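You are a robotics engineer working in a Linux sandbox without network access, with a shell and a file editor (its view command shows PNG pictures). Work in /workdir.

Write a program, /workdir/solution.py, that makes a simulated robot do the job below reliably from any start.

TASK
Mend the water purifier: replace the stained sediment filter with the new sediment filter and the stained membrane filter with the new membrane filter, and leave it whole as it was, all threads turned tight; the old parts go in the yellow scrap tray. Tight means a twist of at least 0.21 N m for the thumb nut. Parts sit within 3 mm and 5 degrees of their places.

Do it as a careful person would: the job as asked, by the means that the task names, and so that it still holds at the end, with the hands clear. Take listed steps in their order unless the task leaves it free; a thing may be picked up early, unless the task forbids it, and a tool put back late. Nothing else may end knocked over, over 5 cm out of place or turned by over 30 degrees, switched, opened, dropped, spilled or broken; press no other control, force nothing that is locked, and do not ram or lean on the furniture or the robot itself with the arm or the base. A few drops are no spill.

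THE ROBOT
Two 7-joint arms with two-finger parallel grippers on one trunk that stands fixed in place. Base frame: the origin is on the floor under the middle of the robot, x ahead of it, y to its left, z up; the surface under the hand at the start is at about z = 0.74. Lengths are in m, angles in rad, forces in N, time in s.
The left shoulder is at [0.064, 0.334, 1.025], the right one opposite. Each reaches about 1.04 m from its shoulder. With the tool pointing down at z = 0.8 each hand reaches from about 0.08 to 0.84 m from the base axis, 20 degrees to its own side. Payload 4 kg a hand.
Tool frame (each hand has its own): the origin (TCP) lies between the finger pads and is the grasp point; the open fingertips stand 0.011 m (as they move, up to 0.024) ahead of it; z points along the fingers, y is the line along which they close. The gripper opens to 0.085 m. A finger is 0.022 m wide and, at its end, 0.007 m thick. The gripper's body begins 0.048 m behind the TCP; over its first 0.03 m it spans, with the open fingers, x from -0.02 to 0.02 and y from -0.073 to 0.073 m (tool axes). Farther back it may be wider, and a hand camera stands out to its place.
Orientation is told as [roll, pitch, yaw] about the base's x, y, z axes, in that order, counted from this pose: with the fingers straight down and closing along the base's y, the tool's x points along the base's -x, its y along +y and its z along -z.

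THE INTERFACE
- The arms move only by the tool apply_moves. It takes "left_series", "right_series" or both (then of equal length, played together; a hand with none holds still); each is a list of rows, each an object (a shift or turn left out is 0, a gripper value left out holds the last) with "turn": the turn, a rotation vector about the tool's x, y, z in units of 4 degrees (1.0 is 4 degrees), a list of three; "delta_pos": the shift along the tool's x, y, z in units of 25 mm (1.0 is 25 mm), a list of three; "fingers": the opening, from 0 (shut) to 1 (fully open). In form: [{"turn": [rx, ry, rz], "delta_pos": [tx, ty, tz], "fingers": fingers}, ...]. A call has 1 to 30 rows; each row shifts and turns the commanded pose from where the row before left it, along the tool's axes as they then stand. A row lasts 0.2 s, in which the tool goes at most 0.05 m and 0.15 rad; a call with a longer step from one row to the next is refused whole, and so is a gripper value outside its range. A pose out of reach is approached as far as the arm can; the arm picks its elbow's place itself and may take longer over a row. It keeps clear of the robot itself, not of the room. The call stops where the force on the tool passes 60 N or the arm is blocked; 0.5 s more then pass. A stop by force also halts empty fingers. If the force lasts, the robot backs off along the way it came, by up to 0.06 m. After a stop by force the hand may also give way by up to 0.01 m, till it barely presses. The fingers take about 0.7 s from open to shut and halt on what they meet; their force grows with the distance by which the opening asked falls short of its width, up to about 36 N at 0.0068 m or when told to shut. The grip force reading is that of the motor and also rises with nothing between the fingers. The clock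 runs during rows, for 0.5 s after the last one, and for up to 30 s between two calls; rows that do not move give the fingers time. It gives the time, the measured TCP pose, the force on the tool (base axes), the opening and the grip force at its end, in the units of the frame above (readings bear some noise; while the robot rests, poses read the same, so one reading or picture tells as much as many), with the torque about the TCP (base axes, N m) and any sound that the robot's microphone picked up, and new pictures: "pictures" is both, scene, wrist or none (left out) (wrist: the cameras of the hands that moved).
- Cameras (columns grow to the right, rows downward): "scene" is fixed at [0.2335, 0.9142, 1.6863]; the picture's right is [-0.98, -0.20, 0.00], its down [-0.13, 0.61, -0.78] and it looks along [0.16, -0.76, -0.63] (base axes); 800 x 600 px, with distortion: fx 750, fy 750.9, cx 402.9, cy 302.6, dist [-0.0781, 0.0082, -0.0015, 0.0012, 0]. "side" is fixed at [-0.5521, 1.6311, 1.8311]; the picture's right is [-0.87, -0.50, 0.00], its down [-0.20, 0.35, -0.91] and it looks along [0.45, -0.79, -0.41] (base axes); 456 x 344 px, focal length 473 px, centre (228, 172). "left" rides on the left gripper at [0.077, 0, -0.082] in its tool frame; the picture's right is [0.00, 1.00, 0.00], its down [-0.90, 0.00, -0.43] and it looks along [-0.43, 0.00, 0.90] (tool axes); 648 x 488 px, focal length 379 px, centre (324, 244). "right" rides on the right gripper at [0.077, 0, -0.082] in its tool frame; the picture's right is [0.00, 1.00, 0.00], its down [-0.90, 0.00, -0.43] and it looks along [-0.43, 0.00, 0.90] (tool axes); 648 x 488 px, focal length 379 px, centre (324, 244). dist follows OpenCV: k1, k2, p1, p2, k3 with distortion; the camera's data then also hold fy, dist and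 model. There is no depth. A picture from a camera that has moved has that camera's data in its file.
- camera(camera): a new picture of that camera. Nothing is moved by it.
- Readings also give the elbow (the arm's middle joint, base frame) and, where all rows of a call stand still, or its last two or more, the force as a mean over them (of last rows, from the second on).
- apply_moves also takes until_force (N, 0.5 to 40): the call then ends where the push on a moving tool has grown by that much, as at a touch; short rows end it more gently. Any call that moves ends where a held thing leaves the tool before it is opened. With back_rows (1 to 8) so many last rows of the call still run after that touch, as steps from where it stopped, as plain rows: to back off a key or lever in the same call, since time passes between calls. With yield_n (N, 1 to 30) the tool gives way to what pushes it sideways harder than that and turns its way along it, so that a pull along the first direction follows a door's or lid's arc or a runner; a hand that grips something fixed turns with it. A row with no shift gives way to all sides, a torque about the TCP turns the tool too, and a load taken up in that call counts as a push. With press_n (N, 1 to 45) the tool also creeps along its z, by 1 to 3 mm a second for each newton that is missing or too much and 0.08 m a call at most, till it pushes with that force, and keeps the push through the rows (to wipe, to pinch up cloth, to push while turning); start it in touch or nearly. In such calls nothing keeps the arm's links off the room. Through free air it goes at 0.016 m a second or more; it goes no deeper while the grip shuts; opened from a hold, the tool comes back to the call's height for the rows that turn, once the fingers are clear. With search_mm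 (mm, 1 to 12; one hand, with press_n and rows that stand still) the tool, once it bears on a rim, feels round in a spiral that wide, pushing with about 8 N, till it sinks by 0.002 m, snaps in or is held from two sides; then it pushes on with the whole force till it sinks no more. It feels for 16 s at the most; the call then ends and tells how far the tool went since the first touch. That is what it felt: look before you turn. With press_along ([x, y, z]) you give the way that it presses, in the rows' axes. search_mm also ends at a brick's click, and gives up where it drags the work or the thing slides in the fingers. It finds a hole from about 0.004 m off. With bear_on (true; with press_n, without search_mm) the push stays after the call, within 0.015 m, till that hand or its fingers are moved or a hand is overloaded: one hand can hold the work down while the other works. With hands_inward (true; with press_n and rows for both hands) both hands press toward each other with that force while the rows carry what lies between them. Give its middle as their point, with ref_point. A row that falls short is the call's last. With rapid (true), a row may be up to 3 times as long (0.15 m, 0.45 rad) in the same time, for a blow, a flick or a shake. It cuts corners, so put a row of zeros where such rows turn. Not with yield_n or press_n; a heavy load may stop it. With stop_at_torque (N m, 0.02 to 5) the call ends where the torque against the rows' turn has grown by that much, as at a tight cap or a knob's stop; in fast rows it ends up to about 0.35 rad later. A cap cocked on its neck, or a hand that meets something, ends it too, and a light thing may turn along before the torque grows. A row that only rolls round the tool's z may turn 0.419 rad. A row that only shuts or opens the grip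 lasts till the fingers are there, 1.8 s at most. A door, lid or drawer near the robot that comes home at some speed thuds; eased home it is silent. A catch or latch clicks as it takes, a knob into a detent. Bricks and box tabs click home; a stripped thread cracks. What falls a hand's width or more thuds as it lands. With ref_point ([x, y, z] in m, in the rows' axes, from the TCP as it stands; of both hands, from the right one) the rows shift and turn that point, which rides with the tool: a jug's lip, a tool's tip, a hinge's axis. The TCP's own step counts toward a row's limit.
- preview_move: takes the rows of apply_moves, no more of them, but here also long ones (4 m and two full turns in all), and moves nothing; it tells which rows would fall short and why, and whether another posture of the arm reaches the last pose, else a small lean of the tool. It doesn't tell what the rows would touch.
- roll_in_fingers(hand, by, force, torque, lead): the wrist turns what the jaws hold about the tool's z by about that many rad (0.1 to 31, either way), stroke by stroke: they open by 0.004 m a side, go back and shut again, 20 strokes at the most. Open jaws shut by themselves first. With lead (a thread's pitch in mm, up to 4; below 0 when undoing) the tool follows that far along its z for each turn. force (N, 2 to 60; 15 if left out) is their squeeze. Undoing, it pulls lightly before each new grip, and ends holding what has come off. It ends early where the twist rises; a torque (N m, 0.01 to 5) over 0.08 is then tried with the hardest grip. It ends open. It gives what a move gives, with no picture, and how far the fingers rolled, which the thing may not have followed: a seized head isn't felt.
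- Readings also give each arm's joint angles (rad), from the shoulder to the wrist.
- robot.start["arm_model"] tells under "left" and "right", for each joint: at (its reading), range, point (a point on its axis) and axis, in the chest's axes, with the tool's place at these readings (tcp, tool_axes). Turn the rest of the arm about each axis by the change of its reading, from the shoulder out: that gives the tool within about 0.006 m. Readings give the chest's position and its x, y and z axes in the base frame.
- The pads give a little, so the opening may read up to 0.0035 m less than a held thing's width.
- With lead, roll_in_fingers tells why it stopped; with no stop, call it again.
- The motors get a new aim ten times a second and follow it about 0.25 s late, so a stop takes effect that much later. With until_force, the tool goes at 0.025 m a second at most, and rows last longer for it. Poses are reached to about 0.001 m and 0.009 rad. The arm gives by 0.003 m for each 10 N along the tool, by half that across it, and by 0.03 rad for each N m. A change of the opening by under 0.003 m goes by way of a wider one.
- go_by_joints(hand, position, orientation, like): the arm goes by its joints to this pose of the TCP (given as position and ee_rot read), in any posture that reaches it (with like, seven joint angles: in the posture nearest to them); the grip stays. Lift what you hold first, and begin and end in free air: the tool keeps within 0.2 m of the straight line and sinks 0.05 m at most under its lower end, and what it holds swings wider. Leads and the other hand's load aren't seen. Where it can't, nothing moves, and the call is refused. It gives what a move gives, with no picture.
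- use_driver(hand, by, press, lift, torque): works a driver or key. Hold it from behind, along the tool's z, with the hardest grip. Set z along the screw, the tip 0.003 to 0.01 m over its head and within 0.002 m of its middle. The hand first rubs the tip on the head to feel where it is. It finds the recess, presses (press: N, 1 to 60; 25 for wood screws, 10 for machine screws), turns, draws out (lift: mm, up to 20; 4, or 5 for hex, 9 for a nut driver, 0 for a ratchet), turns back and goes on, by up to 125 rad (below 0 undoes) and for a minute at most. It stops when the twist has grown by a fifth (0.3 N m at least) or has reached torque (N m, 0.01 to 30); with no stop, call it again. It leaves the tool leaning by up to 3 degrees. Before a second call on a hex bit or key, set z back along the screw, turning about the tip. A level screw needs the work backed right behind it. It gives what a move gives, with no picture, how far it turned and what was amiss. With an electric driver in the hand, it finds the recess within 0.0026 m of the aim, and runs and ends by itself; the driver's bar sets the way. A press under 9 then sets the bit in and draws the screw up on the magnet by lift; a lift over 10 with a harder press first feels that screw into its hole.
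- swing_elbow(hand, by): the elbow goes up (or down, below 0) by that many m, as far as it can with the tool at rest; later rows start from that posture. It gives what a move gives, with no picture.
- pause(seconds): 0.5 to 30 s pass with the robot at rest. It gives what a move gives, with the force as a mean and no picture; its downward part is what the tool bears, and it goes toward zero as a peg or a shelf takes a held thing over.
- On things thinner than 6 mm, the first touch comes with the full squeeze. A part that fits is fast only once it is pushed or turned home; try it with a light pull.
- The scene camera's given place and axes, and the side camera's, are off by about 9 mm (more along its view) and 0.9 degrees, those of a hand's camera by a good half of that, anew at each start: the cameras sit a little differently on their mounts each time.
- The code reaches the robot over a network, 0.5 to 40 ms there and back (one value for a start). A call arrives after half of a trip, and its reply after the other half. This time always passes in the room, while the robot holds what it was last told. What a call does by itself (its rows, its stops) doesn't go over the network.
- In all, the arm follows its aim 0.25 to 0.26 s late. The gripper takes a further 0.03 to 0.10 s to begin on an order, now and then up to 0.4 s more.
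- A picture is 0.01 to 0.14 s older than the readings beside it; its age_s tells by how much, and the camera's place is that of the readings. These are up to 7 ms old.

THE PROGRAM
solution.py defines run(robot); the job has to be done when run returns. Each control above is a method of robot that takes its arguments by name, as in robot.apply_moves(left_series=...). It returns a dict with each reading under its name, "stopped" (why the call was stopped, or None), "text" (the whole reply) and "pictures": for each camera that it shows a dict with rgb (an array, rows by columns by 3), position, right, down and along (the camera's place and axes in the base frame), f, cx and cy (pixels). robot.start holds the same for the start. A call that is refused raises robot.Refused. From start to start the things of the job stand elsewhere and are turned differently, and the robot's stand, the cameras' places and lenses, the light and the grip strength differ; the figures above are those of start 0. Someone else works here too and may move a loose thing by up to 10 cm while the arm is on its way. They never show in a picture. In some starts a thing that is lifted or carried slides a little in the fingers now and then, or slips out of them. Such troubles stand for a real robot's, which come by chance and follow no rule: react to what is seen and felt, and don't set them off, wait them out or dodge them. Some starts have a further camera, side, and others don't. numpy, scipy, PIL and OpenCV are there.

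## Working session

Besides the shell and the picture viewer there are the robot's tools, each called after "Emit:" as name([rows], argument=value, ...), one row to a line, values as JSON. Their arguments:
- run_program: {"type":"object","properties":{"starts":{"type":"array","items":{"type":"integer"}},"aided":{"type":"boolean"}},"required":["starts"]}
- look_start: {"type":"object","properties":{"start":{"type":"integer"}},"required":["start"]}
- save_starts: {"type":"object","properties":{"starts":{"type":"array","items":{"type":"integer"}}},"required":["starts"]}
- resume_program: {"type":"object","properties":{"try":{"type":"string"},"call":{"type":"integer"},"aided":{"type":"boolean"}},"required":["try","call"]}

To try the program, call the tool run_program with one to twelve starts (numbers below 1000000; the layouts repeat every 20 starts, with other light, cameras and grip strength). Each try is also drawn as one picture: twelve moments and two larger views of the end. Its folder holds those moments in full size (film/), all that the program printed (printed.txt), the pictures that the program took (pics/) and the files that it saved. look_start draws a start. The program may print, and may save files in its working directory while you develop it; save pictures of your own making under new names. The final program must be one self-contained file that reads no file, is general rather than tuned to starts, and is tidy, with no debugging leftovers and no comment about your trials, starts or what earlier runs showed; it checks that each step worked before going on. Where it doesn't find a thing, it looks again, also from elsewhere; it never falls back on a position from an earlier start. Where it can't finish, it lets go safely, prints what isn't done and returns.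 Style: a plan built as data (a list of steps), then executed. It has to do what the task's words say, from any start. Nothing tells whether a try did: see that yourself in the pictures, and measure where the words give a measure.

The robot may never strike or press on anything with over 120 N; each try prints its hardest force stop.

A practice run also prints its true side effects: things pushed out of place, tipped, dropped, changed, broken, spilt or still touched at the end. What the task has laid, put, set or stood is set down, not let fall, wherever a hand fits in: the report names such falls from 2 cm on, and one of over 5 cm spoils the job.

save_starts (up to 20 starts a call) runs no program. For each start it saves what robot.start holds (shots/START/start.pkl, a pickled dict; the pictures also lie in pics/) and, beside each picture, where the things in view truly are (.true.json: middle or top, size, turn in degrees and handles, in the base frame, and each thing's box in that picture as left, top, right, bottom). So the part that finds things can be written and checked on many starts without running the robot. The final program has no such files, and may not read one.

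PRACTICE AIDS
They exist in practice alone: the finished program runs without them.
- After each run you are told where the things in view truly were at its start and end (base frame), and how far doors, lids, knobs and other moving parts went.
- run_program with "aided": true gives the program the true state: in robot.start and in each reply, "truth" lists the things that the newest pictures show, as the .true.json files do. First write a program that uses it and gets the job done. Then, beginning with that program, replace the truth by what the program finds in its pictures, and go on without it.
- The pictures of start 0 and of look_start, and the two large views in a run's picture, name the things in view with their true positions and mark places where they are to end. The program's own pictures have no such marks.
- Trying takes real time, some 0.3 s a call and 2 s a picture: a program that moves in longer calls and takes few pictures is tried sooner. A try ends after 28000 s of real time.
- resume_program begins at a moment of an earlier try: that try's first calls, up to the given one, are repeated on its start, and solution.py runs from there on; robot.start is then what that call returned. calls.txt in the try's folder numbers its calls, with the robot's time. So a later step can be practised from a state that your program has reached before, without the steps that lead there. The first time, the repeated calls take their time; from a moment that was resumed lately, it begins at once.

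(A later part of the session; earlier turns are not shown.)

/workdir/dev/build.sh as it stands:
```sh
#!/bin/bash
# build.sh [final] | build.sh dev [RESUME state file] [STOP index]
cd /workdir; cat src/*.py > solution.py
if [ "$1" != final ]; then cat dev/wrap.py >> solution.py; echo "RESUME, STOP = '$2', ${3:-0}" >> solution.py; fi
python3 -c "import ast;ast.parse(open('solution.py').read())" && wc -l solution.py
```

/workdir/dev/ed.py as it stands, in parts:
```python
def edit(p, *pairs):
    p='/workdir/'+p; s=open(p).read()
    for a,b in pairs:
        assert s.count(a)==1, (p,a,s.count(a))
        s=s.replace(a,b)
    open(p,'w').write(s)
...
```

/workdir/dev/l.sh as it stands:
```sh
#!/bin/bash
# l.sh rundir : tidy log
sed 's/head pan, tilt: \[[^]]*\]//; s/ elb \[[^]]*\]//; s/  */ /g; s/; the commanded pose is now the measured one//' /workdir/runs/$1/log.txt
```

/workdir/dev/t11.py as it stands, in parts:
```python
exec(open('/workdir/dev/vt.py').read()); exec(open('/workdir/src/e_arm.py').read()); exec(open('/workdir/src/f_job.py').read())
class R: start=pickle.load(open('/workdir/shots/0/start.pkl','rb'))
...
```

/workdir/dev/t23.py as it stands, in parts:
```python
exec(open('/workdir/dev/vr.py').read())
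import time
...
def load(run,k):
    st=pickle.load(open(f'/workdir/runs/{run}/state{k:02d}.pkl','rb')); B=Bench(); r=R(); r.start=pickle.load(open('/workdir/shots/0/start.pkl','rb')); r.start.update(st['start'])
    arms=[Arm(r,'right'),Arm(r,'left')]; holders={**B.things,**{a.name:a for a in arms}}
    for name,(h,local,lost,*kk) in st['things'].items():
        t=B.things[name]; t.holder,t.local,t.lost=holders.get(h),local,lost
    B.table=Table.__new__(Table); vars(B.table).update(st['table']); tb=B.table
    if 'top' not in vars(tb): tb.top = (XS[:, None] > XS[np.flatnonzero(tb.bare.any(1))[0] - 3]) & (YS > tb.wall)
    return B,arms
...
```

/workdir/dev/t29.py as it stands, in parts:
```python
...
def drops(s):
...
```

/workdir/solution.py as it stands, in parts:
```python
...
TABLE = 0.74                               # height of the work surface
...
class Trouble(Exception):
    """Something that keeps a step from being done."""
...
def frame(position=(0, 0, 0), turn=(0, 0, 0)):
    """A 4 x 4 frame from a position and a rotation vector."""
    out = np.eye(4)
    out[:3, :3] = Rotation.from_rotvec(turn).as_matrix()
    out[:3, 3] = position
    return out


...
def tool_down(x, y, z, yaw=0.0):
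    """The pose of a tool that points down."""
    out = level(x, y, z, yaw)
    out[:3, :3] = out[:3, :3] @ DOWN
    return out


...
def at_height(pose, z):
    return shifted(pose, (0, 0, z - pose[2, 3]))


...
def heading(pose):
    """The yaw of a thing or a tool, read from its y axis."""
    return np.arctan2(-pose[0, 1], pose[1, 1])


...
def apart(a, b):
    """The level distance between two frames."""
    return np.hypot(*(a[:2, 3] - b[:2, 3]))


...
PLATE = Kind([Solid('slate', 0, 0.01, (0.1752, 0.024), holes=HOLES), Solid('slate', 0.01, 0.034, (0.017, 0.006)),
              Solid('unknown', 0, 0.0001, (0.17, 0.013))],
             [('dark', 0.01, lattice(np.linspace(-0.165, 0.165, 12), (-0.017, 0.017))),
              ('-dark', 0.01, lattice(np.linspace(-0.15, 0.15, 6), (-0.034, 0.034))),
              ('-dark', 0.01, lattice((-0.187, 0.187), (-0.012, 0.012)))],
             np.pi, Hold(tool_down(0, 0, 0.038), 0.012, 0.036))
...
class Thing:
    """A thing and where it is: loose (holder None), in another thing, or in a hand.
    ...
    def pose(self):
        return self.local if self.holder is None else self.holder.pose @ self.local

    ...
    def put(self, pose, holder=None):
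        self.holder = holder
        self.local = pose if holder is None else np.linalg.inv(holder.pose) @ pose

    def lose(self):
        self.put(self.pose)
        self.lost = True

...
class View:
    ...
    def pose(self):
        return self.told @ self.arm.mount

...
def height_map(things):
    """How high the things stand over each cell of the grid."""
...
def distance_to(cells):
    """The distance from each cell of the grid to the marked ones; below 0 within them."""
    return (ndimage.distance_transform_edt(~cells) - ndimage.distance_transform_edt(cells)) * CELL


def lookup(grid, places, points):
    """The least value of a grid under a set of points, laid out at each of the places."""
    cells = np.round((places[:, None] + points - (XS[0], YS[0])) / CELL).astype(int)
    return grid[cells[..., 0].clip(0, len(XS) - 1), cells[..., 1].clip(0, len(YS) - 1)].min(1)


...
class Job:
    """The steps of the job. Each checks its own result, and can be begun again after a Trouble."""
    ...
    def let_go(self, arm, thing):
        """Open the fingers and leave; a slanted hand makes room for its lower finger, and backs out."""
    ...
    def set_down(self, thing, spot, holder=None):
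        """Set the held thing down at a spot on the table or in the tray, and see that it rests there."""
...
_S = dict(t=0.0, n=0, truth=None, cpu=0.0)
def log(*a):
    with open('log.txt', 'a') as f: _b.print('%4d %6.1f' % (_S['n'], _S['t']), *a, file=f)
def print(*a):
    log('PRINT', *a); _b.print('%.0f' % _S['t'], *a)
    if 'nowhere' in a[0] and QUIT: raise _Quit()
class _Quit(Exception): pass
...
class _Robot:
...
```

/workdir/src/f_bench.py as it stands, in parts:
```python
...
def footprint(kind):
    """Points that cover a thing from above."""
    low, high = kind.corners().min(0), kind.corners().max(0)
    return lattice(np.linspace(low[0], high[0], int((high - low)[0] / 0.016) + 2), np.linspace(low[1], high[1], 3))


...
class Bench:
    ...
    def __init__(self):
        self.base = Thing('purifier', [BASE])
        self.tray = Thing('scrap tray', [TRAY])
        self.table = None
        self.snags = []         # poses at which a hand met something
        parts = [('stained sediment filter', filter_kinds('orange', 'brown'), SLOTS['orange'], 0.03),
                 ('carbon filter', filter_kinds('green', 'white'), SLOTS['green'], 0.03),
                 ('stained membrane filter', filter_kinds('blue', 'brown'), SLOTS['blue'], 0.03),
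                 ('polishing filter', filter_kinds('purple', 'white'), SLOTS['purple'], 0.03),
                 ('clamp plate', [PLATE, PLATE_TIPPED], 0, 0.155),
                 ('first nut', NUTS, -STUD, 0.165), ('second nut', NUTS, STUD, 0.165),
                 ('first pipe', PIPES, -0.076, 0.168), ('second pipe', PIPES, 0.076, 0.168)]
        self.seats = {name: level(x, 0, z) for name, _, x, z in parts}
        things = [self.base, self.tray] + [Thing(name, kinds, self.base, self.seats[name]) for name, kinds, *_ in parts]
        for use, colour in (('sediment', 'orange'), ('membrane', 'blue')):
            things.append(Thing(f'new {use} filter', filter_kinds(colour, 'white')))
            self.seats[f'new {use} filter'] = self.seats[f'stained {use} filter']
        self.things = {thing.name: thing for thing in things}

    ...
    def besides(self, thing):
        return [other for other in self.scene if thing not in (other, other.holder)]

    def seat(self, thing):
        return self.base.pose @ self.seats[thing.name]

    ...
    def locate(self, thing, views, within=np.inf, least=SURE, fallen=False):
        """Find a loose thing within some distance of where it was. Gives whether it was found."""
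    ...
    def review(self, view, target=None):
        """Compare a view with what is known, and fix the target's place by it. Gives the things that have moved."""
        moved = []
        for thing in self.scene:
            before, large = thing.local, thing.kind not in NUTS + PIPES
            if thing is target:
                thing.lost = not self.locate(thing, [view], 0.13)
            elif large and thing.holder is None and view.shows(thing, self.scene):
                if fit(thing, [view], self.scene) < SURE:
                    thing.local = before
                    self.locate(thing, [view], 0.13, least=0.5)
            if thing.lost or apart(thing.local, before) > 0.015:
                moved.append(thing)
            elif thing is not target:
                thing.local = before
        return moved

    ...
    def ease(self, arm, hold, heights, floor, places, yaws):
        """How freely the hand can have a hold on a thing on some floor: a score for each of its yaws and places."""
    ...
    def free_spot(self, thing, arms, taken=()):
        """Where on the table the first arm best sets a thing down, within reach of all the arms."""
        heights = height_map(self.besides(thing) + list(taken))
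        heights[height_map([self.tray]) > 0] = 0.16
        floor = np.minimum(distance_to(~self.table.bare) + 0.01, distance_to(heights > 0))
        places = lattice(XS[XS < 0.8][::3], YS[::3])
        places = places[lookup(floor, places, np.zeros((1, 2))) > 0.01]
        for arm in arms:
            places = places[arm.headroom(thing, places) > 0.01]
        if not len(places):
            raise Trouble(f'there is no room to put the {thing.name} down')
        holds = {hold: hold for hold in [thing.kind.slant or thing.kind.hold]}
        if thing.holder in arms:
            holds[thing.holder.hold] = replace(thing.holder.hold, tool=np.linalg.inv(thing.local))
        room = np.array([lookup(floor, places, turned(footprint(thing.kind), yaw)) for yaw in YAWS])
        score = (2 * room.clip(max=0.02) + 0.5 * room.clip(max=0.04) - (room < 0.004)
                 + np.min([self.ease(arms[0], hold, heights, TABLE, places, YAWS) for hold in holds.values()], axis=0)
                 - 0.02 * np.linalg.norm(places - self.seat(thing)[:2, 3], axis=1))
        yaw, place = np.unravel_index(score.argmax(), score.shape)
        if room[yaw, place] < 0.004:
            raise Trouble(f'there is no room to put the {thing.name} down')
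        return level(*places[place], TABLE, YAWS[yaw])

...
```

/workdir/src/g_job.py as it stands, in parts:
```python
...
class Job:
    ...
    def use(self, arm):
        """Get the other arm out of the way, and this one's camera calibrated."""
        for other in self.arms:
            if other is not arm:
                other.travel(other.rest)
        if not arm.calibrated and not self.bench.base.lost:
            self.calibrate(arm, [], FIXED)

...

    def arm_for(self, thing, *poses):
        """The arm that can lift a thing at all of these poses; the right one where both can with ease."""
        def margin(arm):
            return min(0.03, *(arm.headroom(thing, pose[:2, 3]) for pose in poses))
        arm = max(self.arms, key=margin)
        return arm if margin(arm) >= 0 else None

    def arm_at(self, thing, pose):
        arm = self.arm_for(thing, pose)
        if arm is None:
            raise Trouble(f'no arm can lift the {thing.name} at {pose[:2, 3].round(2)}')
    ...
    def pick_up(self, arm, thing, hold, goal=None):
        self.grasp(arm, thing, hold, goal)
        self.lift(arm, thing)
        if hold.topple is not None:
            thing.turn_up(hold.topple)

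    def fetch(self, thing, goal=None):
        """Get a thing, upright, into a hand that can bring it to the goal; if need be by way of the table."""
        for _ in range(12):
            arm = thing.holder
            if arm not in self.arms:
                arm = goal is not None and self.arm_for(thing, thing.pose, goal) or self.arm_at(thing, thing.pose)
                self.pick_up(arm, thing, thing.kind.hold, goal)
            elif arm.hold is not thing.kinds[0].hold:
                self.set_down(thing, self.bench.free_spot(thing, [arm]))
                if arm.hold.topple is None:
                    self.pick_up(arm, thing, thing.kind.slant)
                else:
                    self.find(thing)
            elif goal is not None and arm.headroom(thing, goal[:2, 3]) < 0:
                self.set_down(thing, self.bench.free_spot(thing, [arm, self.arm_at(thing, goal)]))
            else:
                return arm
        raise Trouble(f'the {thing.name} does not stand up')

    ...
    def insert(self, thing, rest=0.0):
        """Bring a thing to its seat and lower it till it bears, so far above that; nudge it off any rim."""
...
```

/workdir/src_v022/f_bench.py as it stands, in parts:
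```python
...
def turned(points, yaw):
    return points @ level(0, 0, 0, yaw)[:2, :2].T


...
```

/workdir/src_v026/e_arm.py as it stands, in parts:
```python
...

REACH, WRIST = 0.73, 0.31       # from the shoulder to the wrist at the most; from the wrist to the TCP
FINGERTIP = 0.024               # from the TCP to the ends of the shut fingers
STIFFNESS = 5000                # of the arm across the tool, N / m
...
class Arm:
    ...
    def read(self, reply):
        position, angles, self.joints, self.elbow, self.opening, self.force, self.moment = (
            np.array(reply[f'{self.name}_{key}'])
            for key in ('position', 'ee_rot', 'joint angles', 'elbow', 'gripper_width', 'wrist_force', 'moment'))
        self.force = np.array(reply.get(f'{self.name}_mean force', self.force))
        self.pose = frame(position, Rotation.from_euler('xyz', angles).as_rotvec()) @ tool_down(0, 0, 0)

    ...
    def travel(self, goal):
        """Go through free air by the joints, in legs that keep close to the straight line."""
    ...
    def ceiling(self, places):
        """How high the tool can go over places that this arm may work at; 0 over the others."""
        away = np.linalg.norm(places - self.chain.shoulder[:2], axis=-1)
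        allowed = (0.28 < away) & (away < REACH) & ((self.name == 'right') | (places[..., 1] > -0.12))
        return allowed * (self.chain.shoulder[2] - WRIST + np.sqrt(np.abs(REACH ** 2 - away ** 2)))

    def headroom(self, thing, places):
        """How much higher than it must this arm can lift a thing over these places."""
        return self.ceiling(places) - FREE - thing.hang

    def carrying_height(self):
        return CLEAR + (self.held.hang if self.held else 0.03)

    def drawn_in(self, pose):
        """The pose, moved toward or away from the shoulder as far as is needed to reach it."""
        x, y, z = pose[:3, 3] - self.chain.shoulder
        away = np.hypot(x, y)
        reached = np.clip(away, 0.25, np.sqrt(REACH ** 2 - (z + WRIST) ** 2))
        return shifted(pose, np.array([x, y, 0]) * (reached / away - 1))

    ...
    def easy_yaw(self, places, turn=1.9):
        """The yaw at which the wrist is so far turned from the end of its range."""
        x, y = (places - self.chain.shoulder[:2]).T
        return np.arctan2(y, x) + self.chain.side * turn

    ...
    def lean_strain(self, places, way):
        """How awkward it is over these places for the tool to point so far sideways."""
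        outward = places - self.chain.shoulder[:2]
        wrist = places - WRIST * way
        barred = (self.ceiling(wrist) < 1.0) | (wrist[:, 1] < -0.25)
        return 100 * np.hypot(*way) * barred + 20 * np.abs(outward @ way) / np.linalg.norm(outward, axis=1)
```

```bash
cd /workdir; cat > /tmp/e.py <<'EOF'
import sys; sys.path.insert(0,'/workdir/dev')
from ed import *
edit('src/e_arm.py',
("""REACH, WRIST = 0.73, 0.31       # from the shoulder to the wrist at the most; from the wrist to the TCP
""","""NEAREST, REACH = 0.245, 0.73    # from the shoulder to the wrist, at the least and at the most
WRIST = 0.31                    # from the wrist to the TCP
"""),
("""        allowed = (0.28 < away) & (away < REACH)""","""        allowed = (NEAREST < away) & (away < REACH)"""),
("""    def carrying_height(self):
""","""    def leeway(self, places):
        \"\"\"How far a thing at these places could shift and still be within reach.\"\"\"
        away = np.linalg.norm(places - self.chain.shoulder[:2], axis=-1)
        return np.minimum(away - NEAREST, REACH - 0.02 - away)

    def carrying_height(self):
"""),
("np.clip(away, 0.25, ","np.clip(away, NEAREST, "),
("""        barred = (self.ceiling(wrist) < 1.0) | (wrist[:, 1] < -0.25)""",
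 """        barred = (self.ceiling(wrist) < 1.0) | (self.leeway(wrist) < 0.035) | (wrist[:, 1] < -0.25)"""))
edit('src/f_bench.py',
("""            places = places[arm.headroom(thing, places) > 0.01]
""","""            places = places[(arm.headroom(thing, places) > 0.01) & (arm.leeway(places) > 0.03)]
"""),
("""                 - 0.02 * np.linalg.norm(places - self.seat(thing)[:2, 3], axis=1))
""","""                 + 0.25 * arms[-1].leeway(places).clip(max=0.1)
                 - 0.02 * np.linalg.norm(places - self.seat(thing)[:2, 3], axis=1))
"""),
("""                    self.locate(thing, [view], 0.13, least=0.5)
""","""                    thing.lost = self.locate(thing, [view], 0.13, least=0.5) and apart(thing.local, before) > 0.015
"""))
edit('src/g_job.py',
("""    def arm_for(self, thing, *poses):
""","""    def arm_for(self, thing, *poses, headroom=0.0):
"""),
("""        return arm if margin(arm) >= 0 else None

    def arm_at(self, thing, pose):
        arm = self.arm_for(thing, pose)
""","""        return arm if margin(arm) >= headroom else None

    def arm_at(self, thing, pose, loose=False):
        \"\"\"The arm for a thing at a pose. A loose one need not go straight up all the way: it can be drawn in.\"\"\"
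        arm = self.arm_for(thing, pose, headroom=-0.12 * loose)
"""),
("""                arm = goal is not None and self.arm_for(thing, thing.pose, goal) or self.arm_at(thing, thing.pose)
                self.pick_up(arm, thing, thing.kind.hold, goal)
""","""                arm = goal is not None and self.arm_for(thing, thing.pose, goal)
                self.pick_up(arm or self.arm_at(thing, thing.pose, thing.holder is None), thing, thing.kind.hold, goal)
"""))
EOF
python3 /tmp/e.py
cat > dev/t33.py <<'EOF'
__name__='x'
exec(open('/workdir/dev/t23.py').read())
for s in (43,46,54,55,56,58,59,60):
    B,arms=load(f'027_start{s}',1); T=B.things; out=[]
    B2,_=load(f'027_start{s}',8)
    for name in ('first pipe','second pipe','first nut','second nut','clamp plate'):
        t=T[name]; arm=max(arms,key=lambda a:min(0.03,a.headroom(t,t.pose[:2,3])))
        taken=[] if name=='clamp plate' else [Thing('r',[PLATE],None,B.free_spot(T['clamp plate'],arms[:1]))]
        sp=B.free_spot(t,[arm],taken)
        h=height_map(B.besides(t)); room=lookup(distance_to(h>0),sp[None,:2,3],turned(footprint(t.kind),heading(sp)))[0]
        e=B.ease(arm,t.kind.hold,h,TABLE,sp[None,:2,3],np.array([heading(sp)]))[0,0]
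        o=B2.things[name].pose
        out.append('%s (%.2f %.2f) lee %d<-%d room %d ease %d'%(arm.name[0],*sp[:2,3],1000*arm.leeway(sp[:2,3]),1000*arm.leeway(o[:2,3]),1000*room,1000*e)); t.put(sp)
    print(s,*out,sep=' | ',flush=True)
EOF
OMP_NUM_THREADS=1 python3 dev/t33.py
cat > dev/x8.py <<'EOF'
def probe(self):
    arm = self.arms[0]; self.use(arm)
    for away in (0.246, 0.725):
        for a in (-15, 0, 20, 45, 70):
            p = arm.chain.shoulder[:2] + away * np.array([np.cos(np.radians(a)), np.sin(np.radians(a))])
            if away > 0.5 and a not in (20, 45): continue
            for turn in (1.0, 1.9, 3.4):
                g = tool_down(*p, 0.99, arm.easy_yaw(p, turn))
                try:
                    arm.travel(arm.drawn_in(g))
                    d = (at_height(g, 0.765) - arm.aim)[:3, 3] @ arm.aim[:3, :3]
                    r = arm.robot.preview_move(right_series=[{'delta_pos': (d / 10 / 0.025).tolist()}] * 10)
                    print(f'{away} {a} {turn} ' + ' '.join(l for l in r['text'].split('\n') if not l.startswith(('left_', 'right_', 'chest', 't:', 'truth')))[:200])
                except Trouble as e: print(f'{away} {a} {turn} {e}')
_Robot.__getattr__ = (lambda old: lambda s, n: s._r.preview_move if n == 'preview_move' else old(s, n))(_Robot.__getattr__)
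PLAN = [(probe,)]
EOF
dev/build.sh dev; cat dev/x8.py >> solution.py
```

```text
43 | r (0.55 -0.23) lee 204<-204 room 47 ease 25 | r (0.66 -0.42) lee 100<-87 room 48 ease 25 | r (0.42 0.12) lee 132<-133 room 63 ease 18 | r (0.50 -0.25) lee 203<-36 room 22 ease 21 | r (0.42 0.01) lee 206<-206 room 36 ease 20
46 | r (0.45 -0.24) lee 160<-154 room 45 ease 25 | r (0.46 0.07) lee 142<-60 room 41 ease 24 | r (0.35 0.08) lee 199<-143 room 42 ease 25 | r (0.51 -0.30) lee 214<-205 room 37 ease 19 | r (0.37 -0.27) lee 76<-66 room 39 ease 25
54 | r (0.53 0.01) lee 122<-88 room 42 ease 25 | r (0.36 -0.17) lee 101<-109 room 46 ease 25 | r (0.30 -0.09) lee 99<-129 room 36 ease 23 | r (0.62 -0.32) lee 144<-144 room 61 ease 23 | r (0.72 -0.36) lee 45<-44 room 40 ease 24
55 | r (0.62 -0.25) lee 146<-145 room 54 ease 25 | r (0.58 -0.39) lee 193<-193 room 53 ease 25 | r (0.30 0.11) lee 209<-210 room 58 ease 24 | r (0.63 -0.43) lee 135<-135 room 41 ease 25 | r (0.36 -0.14) lee 107<-106 room 48 ease 25
56 | r (0.55 0.02) lee 102<-84 room 61 ease 25 | r (0.35 0.19) lee 107<-107 room 45 ease 23 | r (0.30 -0.08) lee 106<-123 room 50 ease 25 | r (0.60 -0.06) lee 98<-133 room 30 ease 25 | r (0.35 -0.29) lee 54<-37 room 31 ease 25
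58 | r (0.61 -0.27) lee 158<-57 room 42 ease 25 | r (0.62 -0.01) lee 65<-158 room 42 ease 25 | r (0.33 0.18) lee 130<-42 room 57 ease 14 | r (0.67 -0.30) lee 107<-37 room 41 ease 12 | r (0.54 -0.04) lee 153<-152 room 21 ease 25
59 | r (0.69 -0.38) lee 85<-68 room 71 ease 25 | r (0.30 -0.09) lee 95<-39 room 33 ease 18 | r (0.43 0.13) lee 117<-64 room 36 ease 9 | r (0.60 -0.24) lee 160<-161 room 56 ease 11 | r (0.37 -0.13) lee 122<-120 room 30 ease 24
60 | r (0.54 -0.17) lee 198<-197 room 50 ease 25 | r (0.37 0.06) lee 209<-80 room 32 ease 25 | r (0.67 -0.35) lee 99<-210 room 57 ease 24 | r (0.49 -0.19) lee 209<-22 room 30 ease 22 | r (0.29 0.07) lee 224<-224 room 25 ease 24
1638 solution.py
```

Emit:
run_program(starts=[0], aided=true)

```text
start 0: the program ran to its end; ended at 240 s after 85 calls; force stops 0; side effects: none; picture: runs/028_start0/film.png
truly, at the start (base frame, m): purifier base middle [0.449, -0.055, 0.829], turned -128.0 degrees; sediment filter middle [0.43, 0.191, 0.816], turned -139.0 degrees; carbon filter middle [0.473, -0.025, 0.846], turned -128.0 degrees; membrane filter middle [0.532, 0.203, 0.816], turned -15.0 degrees; polishing filter middle [0.379, -0.144, 0.846], turned -128.0 degrees; clamp plate middle [0.449, -0.055, 0.912], turned -128.0 degrees; link pipe middle [0.496, 0.005, 0.923], turned -128.0 degrees; link pipe middle [0.402, -0.115, 0.923], turned -128.0 degrees; thumb nut middle [0.548, 0.071, 0.914], turned -128.0 degrees; thumb nut middle [0.35, -0.181, 0.914], turned -128.0 degrees; stained sediment filter middle [0.52, 0.035, 0.846], turned -128.0 degrees; stained membrane filter middle [0.426, -0.085, 0.846], turned -128.0 degrees; scrap top [0.482, -0.359, 0.744], turned -97.0 degrees;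 yellow scrap tray middle [0.482, -0.359, 0.762], turned -97.0 degrees
truly, at the end (base frame, m): purifier base middle [0.449, -0.055, 0.829], turned -128.0 degrees; sediment filter middle [0.43, 0.191, 0.816], turned -139.0 degrees; carbon filter middle [0.473, -0.025, 0.846], turned -128.0 degrees; membrane filter middle [0.532, 0.203, 0.816], turned -15.0 degrees; polishing filter middle [0.379, -0.144, 0.846], turned -128.0 degrees; clamp plate middle [0.449, -0.055, 0.912], turned -128.0 degrees; link pipe middle [0.496, 0.005, 0.923], turned -128.0 degrees; link pipe middle [0.402, -0.115, 0.923], turned -128.0 degrees; thumb nut middle [0.548, 0.071, 0.914], turned -128.0 degrees; thumb nut middle [0.35, -0.181, 0.914], turned -128.0 degrees; stained sediment filter middle [0.52, 0.035, 0.846], turned -128.0 degrees; stained membrane filter middle [0.426, -0.085, 0.846], turned -128.0 degrees; scrap top [0.482, -0.359, 0.744], turned -97.0 degrees; purifier leaflet middle [0.742, 0.008, 0.873], turned -89.0 degrees; orange gas can middle [0.41, 0.425, 0.805], turned -90.0 degrees; yellow scrap tray middle [0.482, -0.359, 0.762], turned -97.0 degrees
240 probe: the purifier is nowhere to be seen
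```

```bash
cd /workdir; sed -i 's/^PLAN = .*/PLAN = [(Job.survey,), (probe,)]/' dev/x8.py; dev/build.sh dev; cat dev/x8.py >> solution.py
```

```text
1638 solution.py
```

Emit:
run_program(starts=[0], aided=true)

```text
start 0: the program ran to its end; ended at 201 s after 74 calls; force stops 0; side effects: none; picture: runs/029_start0/film.png
truly, at the start (base frame, m): purifier base middle [0.449, -0.055, 0.829], turned -128.0 degrees; sediment filter middle [0.43, 0.191, 0.816], turned -139.0 degrees; carbon filter middle [0.473, -0.025, 0.846], turned -128.0 degrees; membrane filter middle [0.532, 0.203, 0.816], turned -15.0 degrees; polishing filter middle [0.379, -0.144, 0.846], turned -128.0 degrees; clamp plate middle [0.449, -0.055, 0.912], turned -128.0 degrees; link pipe middle [0.496, 0.005, 0.923], turned -128.0 degrees; link pipe middle [0.402, -0.115, 0.923], turned -128.0 degrees; thumb nut middle [0.548, 0.071, 0.914], turned -128.0 degrees; thumb nut middle [0.35, -0.181, 0.914], turned -128.0 degrees; stained sediment filter middle [0.52, 0.035, 0.846], turned -128.0 degrees; stained membrane filter middle [0.426, -0.085, 0.846], turned -128.0 degrees; scrap top [0.482, -0.359, 0.744], turned -97.0 degrees; yellow scrap tray middle [0.482, -0.359, 0.762], turned -97.0 degrees
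truly, at the end (base frame, m): purifier base middle [0.449, -0.055, 0.829], turned -128.0 degrees; sediment filter middle [0.43, 0.191, 0.816], turned -139.0 degrees; carbon filter middle [0.473, -0.025, 0.846], turned -128.0 degrees; membrane filter middle [0.532, 0.203, 0.816], turned -15.0 degrees; polishing filter middle [0.379, -0.144, 0.846], turned -128.0 degrees; clamp plate middle [0.449, -0.055, 0.912], turned -128.0 degrees; link pipe middle [0.496, 0.005, 0.923], turned -128.0 degrees; link pipe middle [0.402, -0.115, 0.923], turned -128.0 degrees; thumb nut middle [0.548, 0.071, 0.914], turned -128.0 degrees; thumb nut middle [0.35, -0.181, 0.914], turned -128.0 degrees; stained sediment filter middle [0.52, 0.035, 0.846], turned -128.0 degrees; stained membrane filter middle [0.426, -0.085, 0.846], turned -128.0 degrees; scrap top [0.482, -0.359, 0.744], turned -97.0 degrees; black can cover middle [0.55, 0.305, 0.762], turned -90.0 degrees; purifier leaflet middle [0.742, 0.008, 0.873], turned -89.0 degrees; blue lock grip middle [0.425, 0.29, 0.752], turned -90.0 degrees
93 0.246 -15 1.0 every row is in reach
96 0.246 -15 1.9 every row is in reach
102 0.246 -15 3.4 every row is in reach
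109 0.246 0 1.0 every row is in reach
112 0.246 0 1.9 every row is in reach
118 0.246 0 3.4 every row is in reach
125 0.246 20 1.0 every row is in reach
128 0.246 20 1.9 every row is in reach
133 0.246 20 3.4 every row is in reach
141 0.246 45 1.0 every row is in reach
145 0.246 45 1.9 every row is in reach
150 0.246 45 3.4 every row is in reach
158 0.246 70 1.0 every row is in reach
161 0.246 70 1.9 every row is in reach
166 0.246 70 3.4 every row is in reach
177 0.725 20 1.0 every row is in reach
180 0.725 20 1.9 every row is in reach
185 0.725 20 3.4 every row is in reach
193 0.725 45 1.0 every row is in reach
196 0.725 45 1.9 every row is in reach
201 0.725 45 3.4 every row is in reach
201 The purifier is mended.
```

```bash
cd /workdir; cat dev/x7.py; cat dev/t29.py | head -30; cat > /tmp/v.py <<'EOF'
__name__='x'
exec(open('/workdir/dev/t29.py').read())
for s in (1,4,7,10,14,15,16,19):
    print(s, [ (d[0], d[-1] if not isinstance(d[-1],(list,dict)) else '') for d in drops(s)][:1])
    break
EOF
python3 /tmp/v.py 2>&1 | cut -c1-300
```

```text
Job.find = lambda self, thing: None
def drop(self, thing):
    if thing.lost: return
    seat = thing.pose
    rng = np.random.default_rng(int(abs(seat[0, 3] * 1e6)))
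    arm = self.fetch(thing)
    spot = self.bench.free_spot(thing, [arm]) if 'filter' not in thing.name else self.bench.seat(thing)
    tool = spot @ np.linalg.inv(thing.local)
    if rng.random() < 0.55 or 'filter' in thing.name:
        s = rng.random(); tool[:2, 3] = s * tool[:2, 3] + (1 - s) * seat[:2, 3]
        arm.come_over(arm.drawn_in(at_height(tool, arm.carrying_height())), arm.carrying_height())
    else:
        arm.come_over(tool, arm.carrying_height()); arm.move(shifted(tool, (0, 0, rng.uniform(0.04, 0.2))))
    arm.held = None; thing.lose(); log('DROP', thing.name, thing.pose[:3, 3] * 1000, 'base', self.bench.base.pose[:3, 3] * 1000)
    arm.grip(arm.hold.opening); arm.call('pause', seconds=2); arm.rise(1.0)
    arm = self.arms[0]; self.use(arm)
    self.views_around(arm, thing.pose[:2, 3], 1.04, back=0.07)
def search(self):
    arm = self.arms[0]; self.use(arm)
    for viewpoint in SEARCH:
        arm.travel(tool_down(*viewpoint)); arm.look()
PLAN = [(Job.survey,), (drop, 'first pipe'), (drop, 'second pipe'), (Job.unscrew, 'first nut'), (drop, 'first nut'),
        (Job.unscrew, 'second nut'), (drop, 'second nut'), (search,), (drop, 'clamp plate'), (drop, 'new membrane filter')]
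exec(open('/workdir/dev/vr.py').read())
import re
NAMES={'pipe':'link pipe','nut':'thumb nut','plate':'clamp plate','filter':'membrane filter'}
def drops(s):
    L=looks(f'026_start{s}'); out=[]; ns=sorted(L)
    for line in open(f'/workdir/runs/026_start{s}/log.txt'):
        m=re.match(r'\s*(\d+)\s+\S+ DROP (.*) \[(.*)\] base',line)
        if m:
            n=int(m[1]); at=np.array(m[3].split(),float)/1000; name=m[2]
            prev=[x for k in ns if k<n for x in L[k]['truth'] or [] if x['name']==NAMES[name.split()[-1]]]
            ks=[k for k in ns if k>n][:3]
            now=[x for k in ks+[k for k in ns if k>n][3:] for x in L[k]['truth'] or [] if x['name']==NAMES[name.split()[-1]]]
            new=[x for x in now if all(np.linalg.norm(np.subtract(x['centre'],p['centre']))>0.004 for p in prev)]
            out.append((name,at,ks,new[0] if new else None))
    return L,out
if __name__=='__main__':
  rows=[]
  for s in (1,4,7,10,14,15,16,19):
    L,out=drops(s)
    for name,at,ks,x in out:
        b=L[ks[0]]['things']['purifier'][1]; loc=transform(np.linalg.inv(b),at)
        rows.append((name.split()[-1],'%2d h %.2f over(%4.0f,%4.0f)'%(s,at[2]-TABLE,*loc[:2]*1000)+(' -> d %.2f z %.3f tilt %s at base %s'%(np.hypot(*(x['centre'][:2]-at[:2])),x['centre'][2],x.get('tilt'),(transform(np.linalg.inv(b),np.array(x['centre']))[:2]*1000).round()) if x else ' gone')))
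  for r in sorted(rows): print(*r)
Traceback (most recent call last):
  File "/tmp/v.py", line 4, in <module>
    print(s, [ (d[0], d[-1] if not isinstance(d[-1],(list,dict)) else '') for d in drops(s)][:1])
                ~^^^
KeyError: 0
```

```bash
cd /workdir; cat > dev/x9.py <<'EOF'
_done = set()
def tip(self, thing, key, axis, angle):
    if key in _done: return
    arm = thing.holder
    if arm not in self.arms:
        if thing.kind.hold.topple is not None: return
        arm = self.arm_at(thing, thing.pose); self.pick_up(arm, thing, thing.kind.hold)
    mid = frame((0, 0, 0.015)); inv = np.linalg.inv
    opts = [thing.local @ mid @ frame(turn=s * angle * np.eye(3)[axis]) @ inv(mid) for s in (1, -1)]
    thing.local = min(opts, key=lambda l: (inv(l) @ thing.local @ thing.kind.body)[2, 2])
    arm.hold = replace(arm.hold, topple=0.0, opening=arm.hold.width + 0.015)
    _done.add(key)
    try: self.set_down(thing, self.bench.free_spot(thing, [arm]))
    except Trouble as e: print('in tip:', e)
    if arm.held: self.let_go(arm, thing)
    thing.lose(); raise Trouble('tipped on purpose')
PLAN = [(Job.survey,), (tip, 'first pipe', 1, 0, 0.9), (Job.lay_aside, 'first pipe'),
        (tip, 'second pipe', 2, 0, 0.9), (tip, 'second pipe', 3, 0, 1.05), (Job.lay_aside, 'second pipe'),
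        (Job.unscrew, 'first nut'), (tip, 'first nut', 4, 1, 1.05), (Job.lay_aside, 'first nut'),
        (Job.unscrew, 'second nut'), (tip, 'second nut', 5, 1, 1.05), (tip, 'second nut', 6, 1, 1.05), (Job.lay_aside, 'second nut'),
        (tip, 'clamp plate', 7, 0, 1.1), (Job.lay_aside, 'clamp plate'), (Job.withdraw,)]
_printx = print
def print(*a):
    log('PRINT', *a); _b.print('%.0f' % _S['t'], *a); _S['bad'] = _S.get('bad', 0) + ('purpose' not in a[0])
    if _S['bad'] > 14: raise _Quit()
EOF
dev/build.sh dev; cat dev/x9.py >> solution.py
```

```text
1638 solution.py
```

Emit:
run_program(starts=[1,4,7,14], aided=true)

```text
start 1: the program ran to its end; ended at 172 s after 70 calls; force stops 0; side effects: none; picture: runs/030_start1/film.png
truly, at the start (base frame, m): purifier base middle [0.518, -0.078, 0.829], turned -156.0 degrees; sediment filter middle [0.366, 0.105, 0.816], turned 93.0 degrees; carbon filter middle [0.552, -0.063, 0.846], turned -156.0 degrees; membrane filter middle [0.513, 0.149, 0.816], turned -25.0 degrees; polishing filter middle [0.414, -0.124, 0.846], turned -156.0 degrees; clamp plate middle [0.518, -0.078, 0.912], turned -156.0 degrees; link pipe middle [0.587, -0.047, 0.923], turned -156.0 degrees; link pipe middle [0.448, -0.109, 0.923], turned -156.0 degrees; thumb nut middle [0.664, -0.013, 0.914], turned -156.0 degrees; thumb nut middle [0.371, -0.143, 0.914], turned -156.0 degrees; stained sediment filter middle [0.622, -0.032, 0.846], turned -156.0 degrees; stained membrane filter middle [0.483, -0.093, 0.846], turned -156.0 degrees; scrap top [0.489, -0.3, 0.744], turned -85.0 degrees; yellow scrap tray middle [0.489, -0.3, 0.762], turned -85.0 degrees
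truly, at the end (base frame, m): purifier base middle [0.518, -0.078, 0.829], turned -156.0 degrees; sediment filter middle [0.366, 0.105, 0.816], turned 93.0 degrees; carbon filter middle [0.552, -0.063, 0.846], turned -156.0 degrees; membrane filter middle [0.513, 0.149, 0.816], turned -25.0 degrees; polishing filter middle [0.414, -0.124, 0.846], turned -156.0 degrees; clamp plate middle [0.518, -0.078, 0.912], turned -156.0 degrees; link pipe middle [0.179, 0.123, 0.054], turned 27.0 degrees; link pipe middle [0.448, -0.109, 0.923], turned -156.0 degrees; thumb nut middle [0.664, -0.013, 0.914], turned -156.0 degrees; thumb nut middle [0.371, -0.143, 0.914], turned -156.0 degrees; stained sediment filter middle [0.622, -0.032, 0.846], turned -156.0 degrees; stained membrane filter middle [0.483, -0.093, 0.846], turned -156.0 degrees; scrap top [0.489, -0.3, 0.744], turned -85.0 degrees; orange gas can middle [0.46, 0.425, 0.805], turned -90.0 degrees; green battery middle [0.405, 0.36, 0.765], turned -90.0 degrees; gas knob middle [0.365, 0.425, 0.749], turned -20.0 degrees
8 survey: go_by_joints was refused: it found no way there; nothing moved
128 in tip: the right arm fell short
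129 tip: the right arm fell short
132 tip: the right arm fell short
134 tip: the right arm fell short
139 lay_aside: the right arm fell short
141 lay_aside: the right arm fell short
147 lay_aside: the right arm fell short
149 lay_aside: the right arm fell short
154 lay_aside: the right arm fell short
157 lay_aside: the right arm fell short
162 lay_aside: the right arm fell short
164 lay_aside: the right arm fell short
169 lay_aside: the right arm fell short
172 lay_aside: the right arm fell short

start 4: the program ran to its end; ended at 197 s after 72 calls; force stops 0; side effects: wp link0 on the floor; picture: runs/030_start4/film.png
truly, at the start (base frame, m): purifier base middle [0.52, -0.16, 0.829], turned -105.0 degrees; sediment filter middle [0.364, -0.157, 0.816], turned -22.0 degrees; carbon filter middle [0.53, -0.123, 0.846], turned -105.0 degrees; membrane filter middle [0.33, -0.006, 0.816], turned 20.0 degrees; polishing filter middle [0.49, -0.27, 0.846], turned -105.0 degrees; clamp plate middle [0.52, -0.16, 0.912], turned -105.0 degrees; link pipe middle [0.54, -0.086, 0.923], turned -105.0 degrees; link pipe middle [0.5, -0.233, 0.923], turned -105.0 degrees; thumb nut middle [0.562, -0.005, 0.914], turned -105.0 degrees; thumb nut middle [0.478, -0.314, 0.914], turned -105.0 degrees; stained sediment filter middle [0.55, -0.05, 0.846], turned -105.0 degrees; stained membrane filter middle [0.51, -0.196, 0.846], turned -105.0 degrees; scrap top [0.484, -0.456, 0.744], turned -83.0 degrees; purifier leaflet middle [0.752, -0.117, 0.873], turned -85.0 degrees; black can cover middle [0.5, 0.205, 0.762], turned -90.0 degrees; blue lock grip middle [0.375, 0.19, 0.752], turned -90.0 degrees
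truly, at the end (base frame, m): purifier base middle [0.52, -0.16, 0.829], turned -105.0 degrees; sediment filter middle [0.364, -0.157, 0.816], turned -22.0 degrees; carbon filter middle [0.53, -0.123, 0.846], turned -105.0 degrees; membrane filter middle [0.33, -0.006, 0.816], turned 20.0 degrees; polishing filter middle [0.49, -0.27, 0.846], turned -105.0 degrees; clamp plate middle [0.52, -0.16, 0.912], turned -105.0 degrees; link pipe middle [0.355, 0.303, 0.009], turned -117.0 degrees; link pipe middle [0.5, -0.233, 0.923], turned -105.0 degrees; thumb nut middle [0.562, -0.005, 0.914], turned -105.0 degrees; thumb nut middle [0.478, -0.314, 0.914], turned -105.0 degrees; stained sediment filter middle [0.55, -0.05, 0.846], turned -105.0 degrees; stained membrane filter middle [0.51, -0.196, 0.846], turned -105.0 degrees; scrap top [0.484, -0.456, 0.744], turned -83.0 degrees; orange gas can middle [0.36, 0.325, 0.805], turned -90.0 degrees; pot support middle [0.283, 0.435, 0.764], turned 0.0 degrees; pot support middle [0.283, 0.485, 0.764], turned 0.0 degrees
133 in tip: the right arm fell short
134 tip: the right arm fell short
137 tip: the right arm fell short
140 tip: the right arm fell short
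145 lay_aside: the right arm fell short
147 lay_aside: the right arm fell short
153 lay_aside: the right arm fell short
155 lay_aside: the right arm fell short
161 lay_aside: the right arm fell short
164 lay_aside: the right arm fell short
170 lay_aside: the right arm fell short
172 lay_aside: the right arm fell short
178 lay_aside: the right arm fell short
180 lay_aside: the right arm fell short
197 Not done: lay_aside first pipe; tip second pipe 2 0 0.9; tip second pipe 3 0 1.05; lay_aside second pipe; unscrew first nut; tip first nut 4 1 1.05; lay_aside first nut; unscrew second nut; tip second nut 5 1 1.05; tip second nut 6 1 1.05; lay_aside second nut; tip clamp plate 7 0 1.1; lay_aside clamp plate; withdraw

start 7: the program ran to its end; ended at 5848 s after 2318 calls; force stops 0; side effects: none; picture: runs/030_start7/film.png
truly, at the start (base frame, m): purifier base middle [0.479, -0.105, 0.829], turned -131.0 degrees; sediment filter middle [0.467, 0.116, 0.816], turned 9.0 degrees; carbon filter middle [0.504, -0.076, 0.846], turned -131.0 degrees; membrane filter middle [0.507, 0.203, 0.816], turned -37.0 degrees; polishing filter middle [0.405, -0.191, 0.846], turned -131.0 degrees; clamp plate middle [0.479, -0.105, 0.912], turned -131.0 degrees; link pipe middle [0.528, -0.047, 0.923], turned -131.0 degrees; link pipe middle [0.429, -0.163, 0.923], turned -131.0 degrees; thumb nut middle [0.583, 0.016, 0.914], turned -131.0 degrees; thumb nut middle [0.375, -0.226, 0.914], turned -131.0 degrees; stained sediment filter middle [0.553, -0.018, 0.846], turned -131.0 degrees; stained membrane filter middle [0.454, -0.134, 0.846], turned -131.0 degrees; scrap top [0.425, -0.392, 0.744], turned -92.0 degrees; purifier leaflet middle [0.788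, 0.084, 0.873], turned -87.0 degrees; black can cover middle [0.55, 0.305, 0.762], turned -90.0 degrees; yellow scrap tray middle [0.425, -0.392, 0.762], turned -92.0 degrees
truly, at the end (base frame, m): purifier base middle [0.479, -0.105, 0.829], turned -131.0 degrees; sediment filter middle [0.467, 0.116, 0.816], turned 9.0 degrees; carbon filter middle [0.504, -0.076, 0.846], turned -131.0 degrees; membrane filter middle [0.507, 0.203, 0.816], turned -37.0 degrees; polishing filter middle [0.405, -0.191, 0.846], turned -131.0 degrees; clamp plate middle [0.479, -0.105, 0.912], turned -131.0 degrees; link pipe middle [0.388, -0.024, 0.749], turned -135.0 degrees; link pipe middle [0.429, -0.163, 0.923], turned -131.0 degrees; thumb nut middle [0.583, 0.016, 0.914], turned -131.0 degrees; thumb nut middle [0.375, -0.226, 0.914], turned -131.0 degrees; stained sediment filter middle [0.553, -0.018, 0.846], turned -131.0 degrees; stained membrane filter middle [0.454, -0.134, 0.846], turned -131.0 degrees; scrap top [0.425, -0.392, 0.744], turned -92.0 degrees; orange gas can middle [0.41, 0.425, 0.805], turned -90.0 degrees; green battery middle [0.355, 0.36, 0.765], turned -90.0 degrees; pot support middle [0.333, 0.535, 0.764], turned 0.0 degrees
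146 tip: tipped on purpose
759 lay_aside: the first pipe does not stand up
1337 lay_aside: the first pipe does not stand up
1902 lay_aside: the first pipe is not where it was set down
2502 lay_aside: the first pipe does not stand up
3081 lay_aside: the first pipe does not stand up
3664 lay_aside: the first pipe does not stand up
4249 lay_aside: the first pipe does not stand up
4837 lay_aside: the first pipe does not stand up
5421 lay_aside: the first pipe does not stand up
5838 lay_aside: the first pipe is not where it was set down
5848 Not done: lay_aside first pipe; tip second pipe 2 0 0.9; tip second pipe 3 0 1.05; lay_aside second pipe; unscrew first nut; tip first nut 4 1 1.05; lay_aside first nut; unscrew second nut; tip second nut 5 1 1.05; tip second nut 6 1 1.05; lay_aside second nut; tip clamp plate 7 0 1.1; lay_aside clamp plate; withdraw

start 14: the program ran to its end; ended at 2293 s after 876 calls; force stops 0; side effects: none; picture: runs/030_start14/film.png
truly, at the start (base frame, m): purifier base middle [0.444, -0.081, 0.829], turned -47.0 degrees; sediment filter middle [0.321, 0.194, 0.816], turned 6.0 degrees; carbon filter middle [0.418, -0.053, 0.846], turned -47.0 degrees; membrane filter middle [0.433, 0.149, 0.816], turned -111.0 degrees; polishing filter middle [0.522, -0.164, 0.846], turned -47.0 degrees; clamp plate middle [0.444, -0.081, 0.912], turned -47.0 degrees; link pipe middle [0.392, -0.025, 0.923], turned -47.0 degrees; link pipe middle [0.496, -0.136, 0.923], turned -47.0 degrees; thumb nut middle [0.334, 0.036, 0.914], turned -47.0 degrees; thumb nut middle [0.553, -0.197, 0.914], turned -47.0 degrees; stained sediment filter middle [0.366, 0.003, 0.846], turned -47.0 degrees; stained membrane filter middle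 [0.47, -0.108, 0.846], turned -47.0 degrees; scrap top [0.425, -0.369, 0.744], turned -107.0 degrees; yellow scrap tray middle [0.425, -0.369, 0.762], turned -107.0 degrees; blue lock grip middle [0.425, 0.29, 0.752], turned -90.0 degrees; black can cover middle [0.55, 0.305, 0.762], turned -90.0 degrees
truly, at the end (base frame, m): purifier base middle [0.442, -0.082, 0.829], turned -48.0 degrees; sediment filter middle [0.321, 0.194, 0.816], turned 6.0 degrees; carbon filter middle [0.417, -0.054, 0.846], turned -48.0 degrees; membrane filter middle [0.433, 0.149, 0.816], turned -111.0 degrees; polishing filter middle [0.519, -0.167, 0.846], turned -48.0 degrees; clamp plate middle [0.442, -0.082, 0.912], turned -48.0 degrees; link pipe middle [0.64, -0.321, 0.749], turned -180.0 degrees; link pipe middle [0.493, -0.139, 0.923], turned -48.0 degrees; thumb nut middle [0.335, 0.036, 0.914], turned -48.0 degrees; thumb nut middle [0.55, -0.201, 0.914], turned -48.0 degrees; stained sediment filter middle [0.366, 0.002, 0.846], turned -48.0 degrees; stained membrane filter middle [0.468, -0.111, 0.846], turned -48.0 degrees; scrap top [0.425, -0.369, 0.744], turned -107.0 degrees; orange gas can middle [0.41, 0.425, 0.805], turned -90.0 degrees; green battery middle [0.355, 0.36, 0.765], turned -90.0 degrees; pot support middle [0.333, 0.535, 0.764], turned 0.0 degrees
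160 tip: tipped on purpose
292 lay_aside: the right hand met something on its way down
328 lay_aside: the first pipe is not where it was set down
482 lay_aside: the first pipe is not where it was set down
634 lay_aside: the first pipe is not where it was set down
937 lay_aside: the first pipe is not where it was set down
1235 lay_aside: the first pipe is not where it was set down
1529 lay_aside: the first pipe is not where it was set down
1836 lay_aside: the first pipe is not where it was set down
2137 lay_aside: the first pipe is not where it was set down
2284 lay_aside: the first pipe is not where it was set down
2293 Not done: lay_aside first pipe; tip second pipe 2 0 0.9; tip second pipe 3 0 1.05; lay_aside second pipe; unscrew first nut; tip first nut 4 1 1.05; lay_aside first nut; unscrew second nut; tip second nut 5 1 1.05; tip second nut 6 1 1.05; lay_aside second nut; tip clamp plate 7 0 1.1; lay_aside clamp plate; withdraw
```

```bash
cd /workdir; for s in 1 4; do dev/l.sh 030_start$s | awk '/STEP 1 /,/STEP 2 /' | grep -v " fit " | tail -16 | cut -c1-260; echo; done;  dev/l.sh 030_start1 | grep -B3 REFUSED | cut -c1-400 | head
```

```text
 39 112.9 r rows7 until_force=12 [587. -46.9 968.1] rot [-0.002, -0.003, -2.721] F [0.2, -0.4, 0.2] M [-0.03, -0.05, 0.0] w 0.014
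 40 113.6 r rows1 [588.9 -47.6 991. ] rot [-0.002, -0.003, -2.721] F [-0.2, 0.6, -1.3] M [0.0, 0.02, 0.0] w 0.014
 41 123.3 r joints [331. -3.8 990.7] rot [-0.002, -0.001, 1.313] F [0.4, -0.1, -0.9] M [-0.02, -0.01, -0.01] w 0.0136
 43 124.4 LOOK right held first pipe err [-0.3 -0.8 1.1] 0.2 tilt 0
 44 126.6 r rows9 [330.5 -3.9 989.9] rot [-0.717, -0.004, 1.309] F [0.5, -0.2, 0.1] M [0.04, -0.02, 0.0] w 0.0136 right hand out of reach, approached as far as the arm can: row 8 (row 8: the arm would meet the robot's body; 
 45 127.3 r rows30 until_force=5 [330.7 -3.8 989.9] rot [-0.715, -0.004, 1.309] F [0.1, -0.6, 0.0] M [-0.03, 0.02, 0.0] w 0.0136 right hand out of reach, approached as far as the arm can: row 1 (row 1: the arm would meet the robot's body; 
 46 128.0 r rows7 until_force=5 [330.7 -3.8 989.9] rot [-0.715, -0.004, 1.309] F [0.1, 0.2, -1.2] M [-0.02, -0.01, 0.0] w 0.0136 right hand out of reach, approached as far as the arm can: row 1 (row 1: the arm would meet the robot's body; 
 46 128.0 PRINT in tip: the right arm fell short
 47 128.8 r rows1 [332. -4.5 995.4] rot [-0.715, -0.004, 1.311] F [0.2, -0.1, -0.1] M [-0.03, 0.01, 0.01] w 0.0136
 47 128.8 PRINT tip: the right arm fell short
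 48 129.7 r grip [332. -4.5 995.4] rot [-0.715, -0.004, 1.309] F [0.4, -0.1, 0.6] M [0.02, 0.01, 0.01] w 0.0286 heard: thud
 49 131.8 r rows8 [ 361. -11.6 1173.1] rot [-0.714, -0.003, 1.309] F [-0.8, -0.1, -0.6] M [-0.06, 0.0, -0.02] w 0.0286 heard: thud, thud
 49 131.8 PRINT tip: the right arm fell short
 50 134.1 r rows9 [ 362.6 -12.2 1170.8] rot [0.182, 0.0, 1.314] F [-0.2, 0.5, 0.4] M [0.05, 0.0, 0.01] w 0.0286
 50 134.1 PRINT tip: the right arm fell short
 50 134.1 STEP 2 lay_aside first pipe cpu 56

 39 114.5 r rows7 until_force=12 [538.9 -86.9 968.2] rot [0.001, -0.003, -1.833] F [0.7, 0.2, -0.2] M [-0.02, -0.02, 0.02] w 0.0142
 40 115.2 r rows1 [539.5 -87.3 988.5] rot [0.001, -0.003, -1.834] F [-0.1, 0.1, -1.0] M [-0.02, 0.0, -0.02] w 0.0142
 41 128.0 r joints [231.8 82.7 989.6] rot [0.0, -0.003, 1.572] F [1.0, -0.6, 0.2] M [-0.03, 0.0, 0.02] w 0.0137
 43 129.1 LOOK right held first pipe err [-0.5 0.1 -1. ] 0.3 tilt 1
 44 131.1 r rows10 [232.5 82.4 989.8] rot [-0.539, 0.0, 1.569] F [-0.8, -0.2, -0.2] M [-0.01, 0.01, 0.01] w 0.0137 right hand out of reach, approached as far as the arm can: row 7 (row 7: the arm would meet the robot's body; 
 45 132.2 r rows30 until_force=5 [229.5 81.8 980.8] rot [-0.538, 0.0, 1.568] F [0.9, -0.3, -1.2] M [0.0, -0.01, -0.04] w 0.0137 right hand out of reach, approached as far as the arm can: row 3 (row 3: the arm would meet the robot's body; 
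 46 132.9 r rows8 until_force=5 [229.3 82. 981. ] rot [-0.538, 0.0, 1.568] F [-0.1, 0.2, -0.9] M [0.02, -0.01, 0.0] w 0.0137 right hand out of reach, approached as far as the arm can: row 1 (row 1: the arm would meet the robot's body; 
 46 132.9 PRINT in tip: the right arm fell short
 47 133.7 r rows1 [231.1 82.7 986.7] rot [-0.537, -0.002, 1.569] F [0.0, 0.0, 0.3] M [0.0, 0.0, 0.0] w 0.0137
 47 133.7 PRINT tip: the right arm fell short
 48 134.6 r grip [231.1 82.7 986.7] rot [-0.537, -0.002, 1.567] F [-0.3, 0.4, 0.3] M [0.0, 0.03, -0.01] w 0.0284 heard: thud
 49 136.9 r rows8 [ 295.1 81.4 1154.8] rot [-0.536, -0.002, 1.567] F [0.0, -0.8, 0.4] M [0.0, -0.01, -0.01] w 0.0284 heard: thud
 49 136.9 PRINT tip: the right arm fell short
 50 139.5 r rows9 [ 293.2 83. 1155. ] rot [0.363, 0.002, 1.573] F [0.4, 0.0, -0.5] M [0.03, 0.03, 0.05] w 0.0284
 50 139.5 PRINT tip: the right arm fell short
 50 139.5 STEP 2 lay_aside first pipe cpu 59

 0 0.0 STEP 0 survey cpu 1
 1 5.3 l joints [ 350.6 237.9 1166.3] rot [0.0, -0.002, 0.305] F [0.4, 0.9, 0.2] M [-0.06, 0.0, 0.0] w 0.0855
 2 8.0 l joints [ 329.8 419.9 1179.8] rot [-0.002, -0.004, 0.6] F [-1.2, 1.3, -0.9] M [-0.02, -0.02, -0.01] w 0.0855
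 3 8.0 REFUSED go_by_joints {'hand': 'right', 'position': [0.34, -0.26, 1.22], 'orientation': [0.0, 0.0, -0.6], 'like': [1.7968217985875818, 0.2799328474083398, 2.0654614017964303, 1.360168119890015, -0.26062280656277065, 1.9061619489792845, 2.739584005927841]} it found no way there; nothing moved
```

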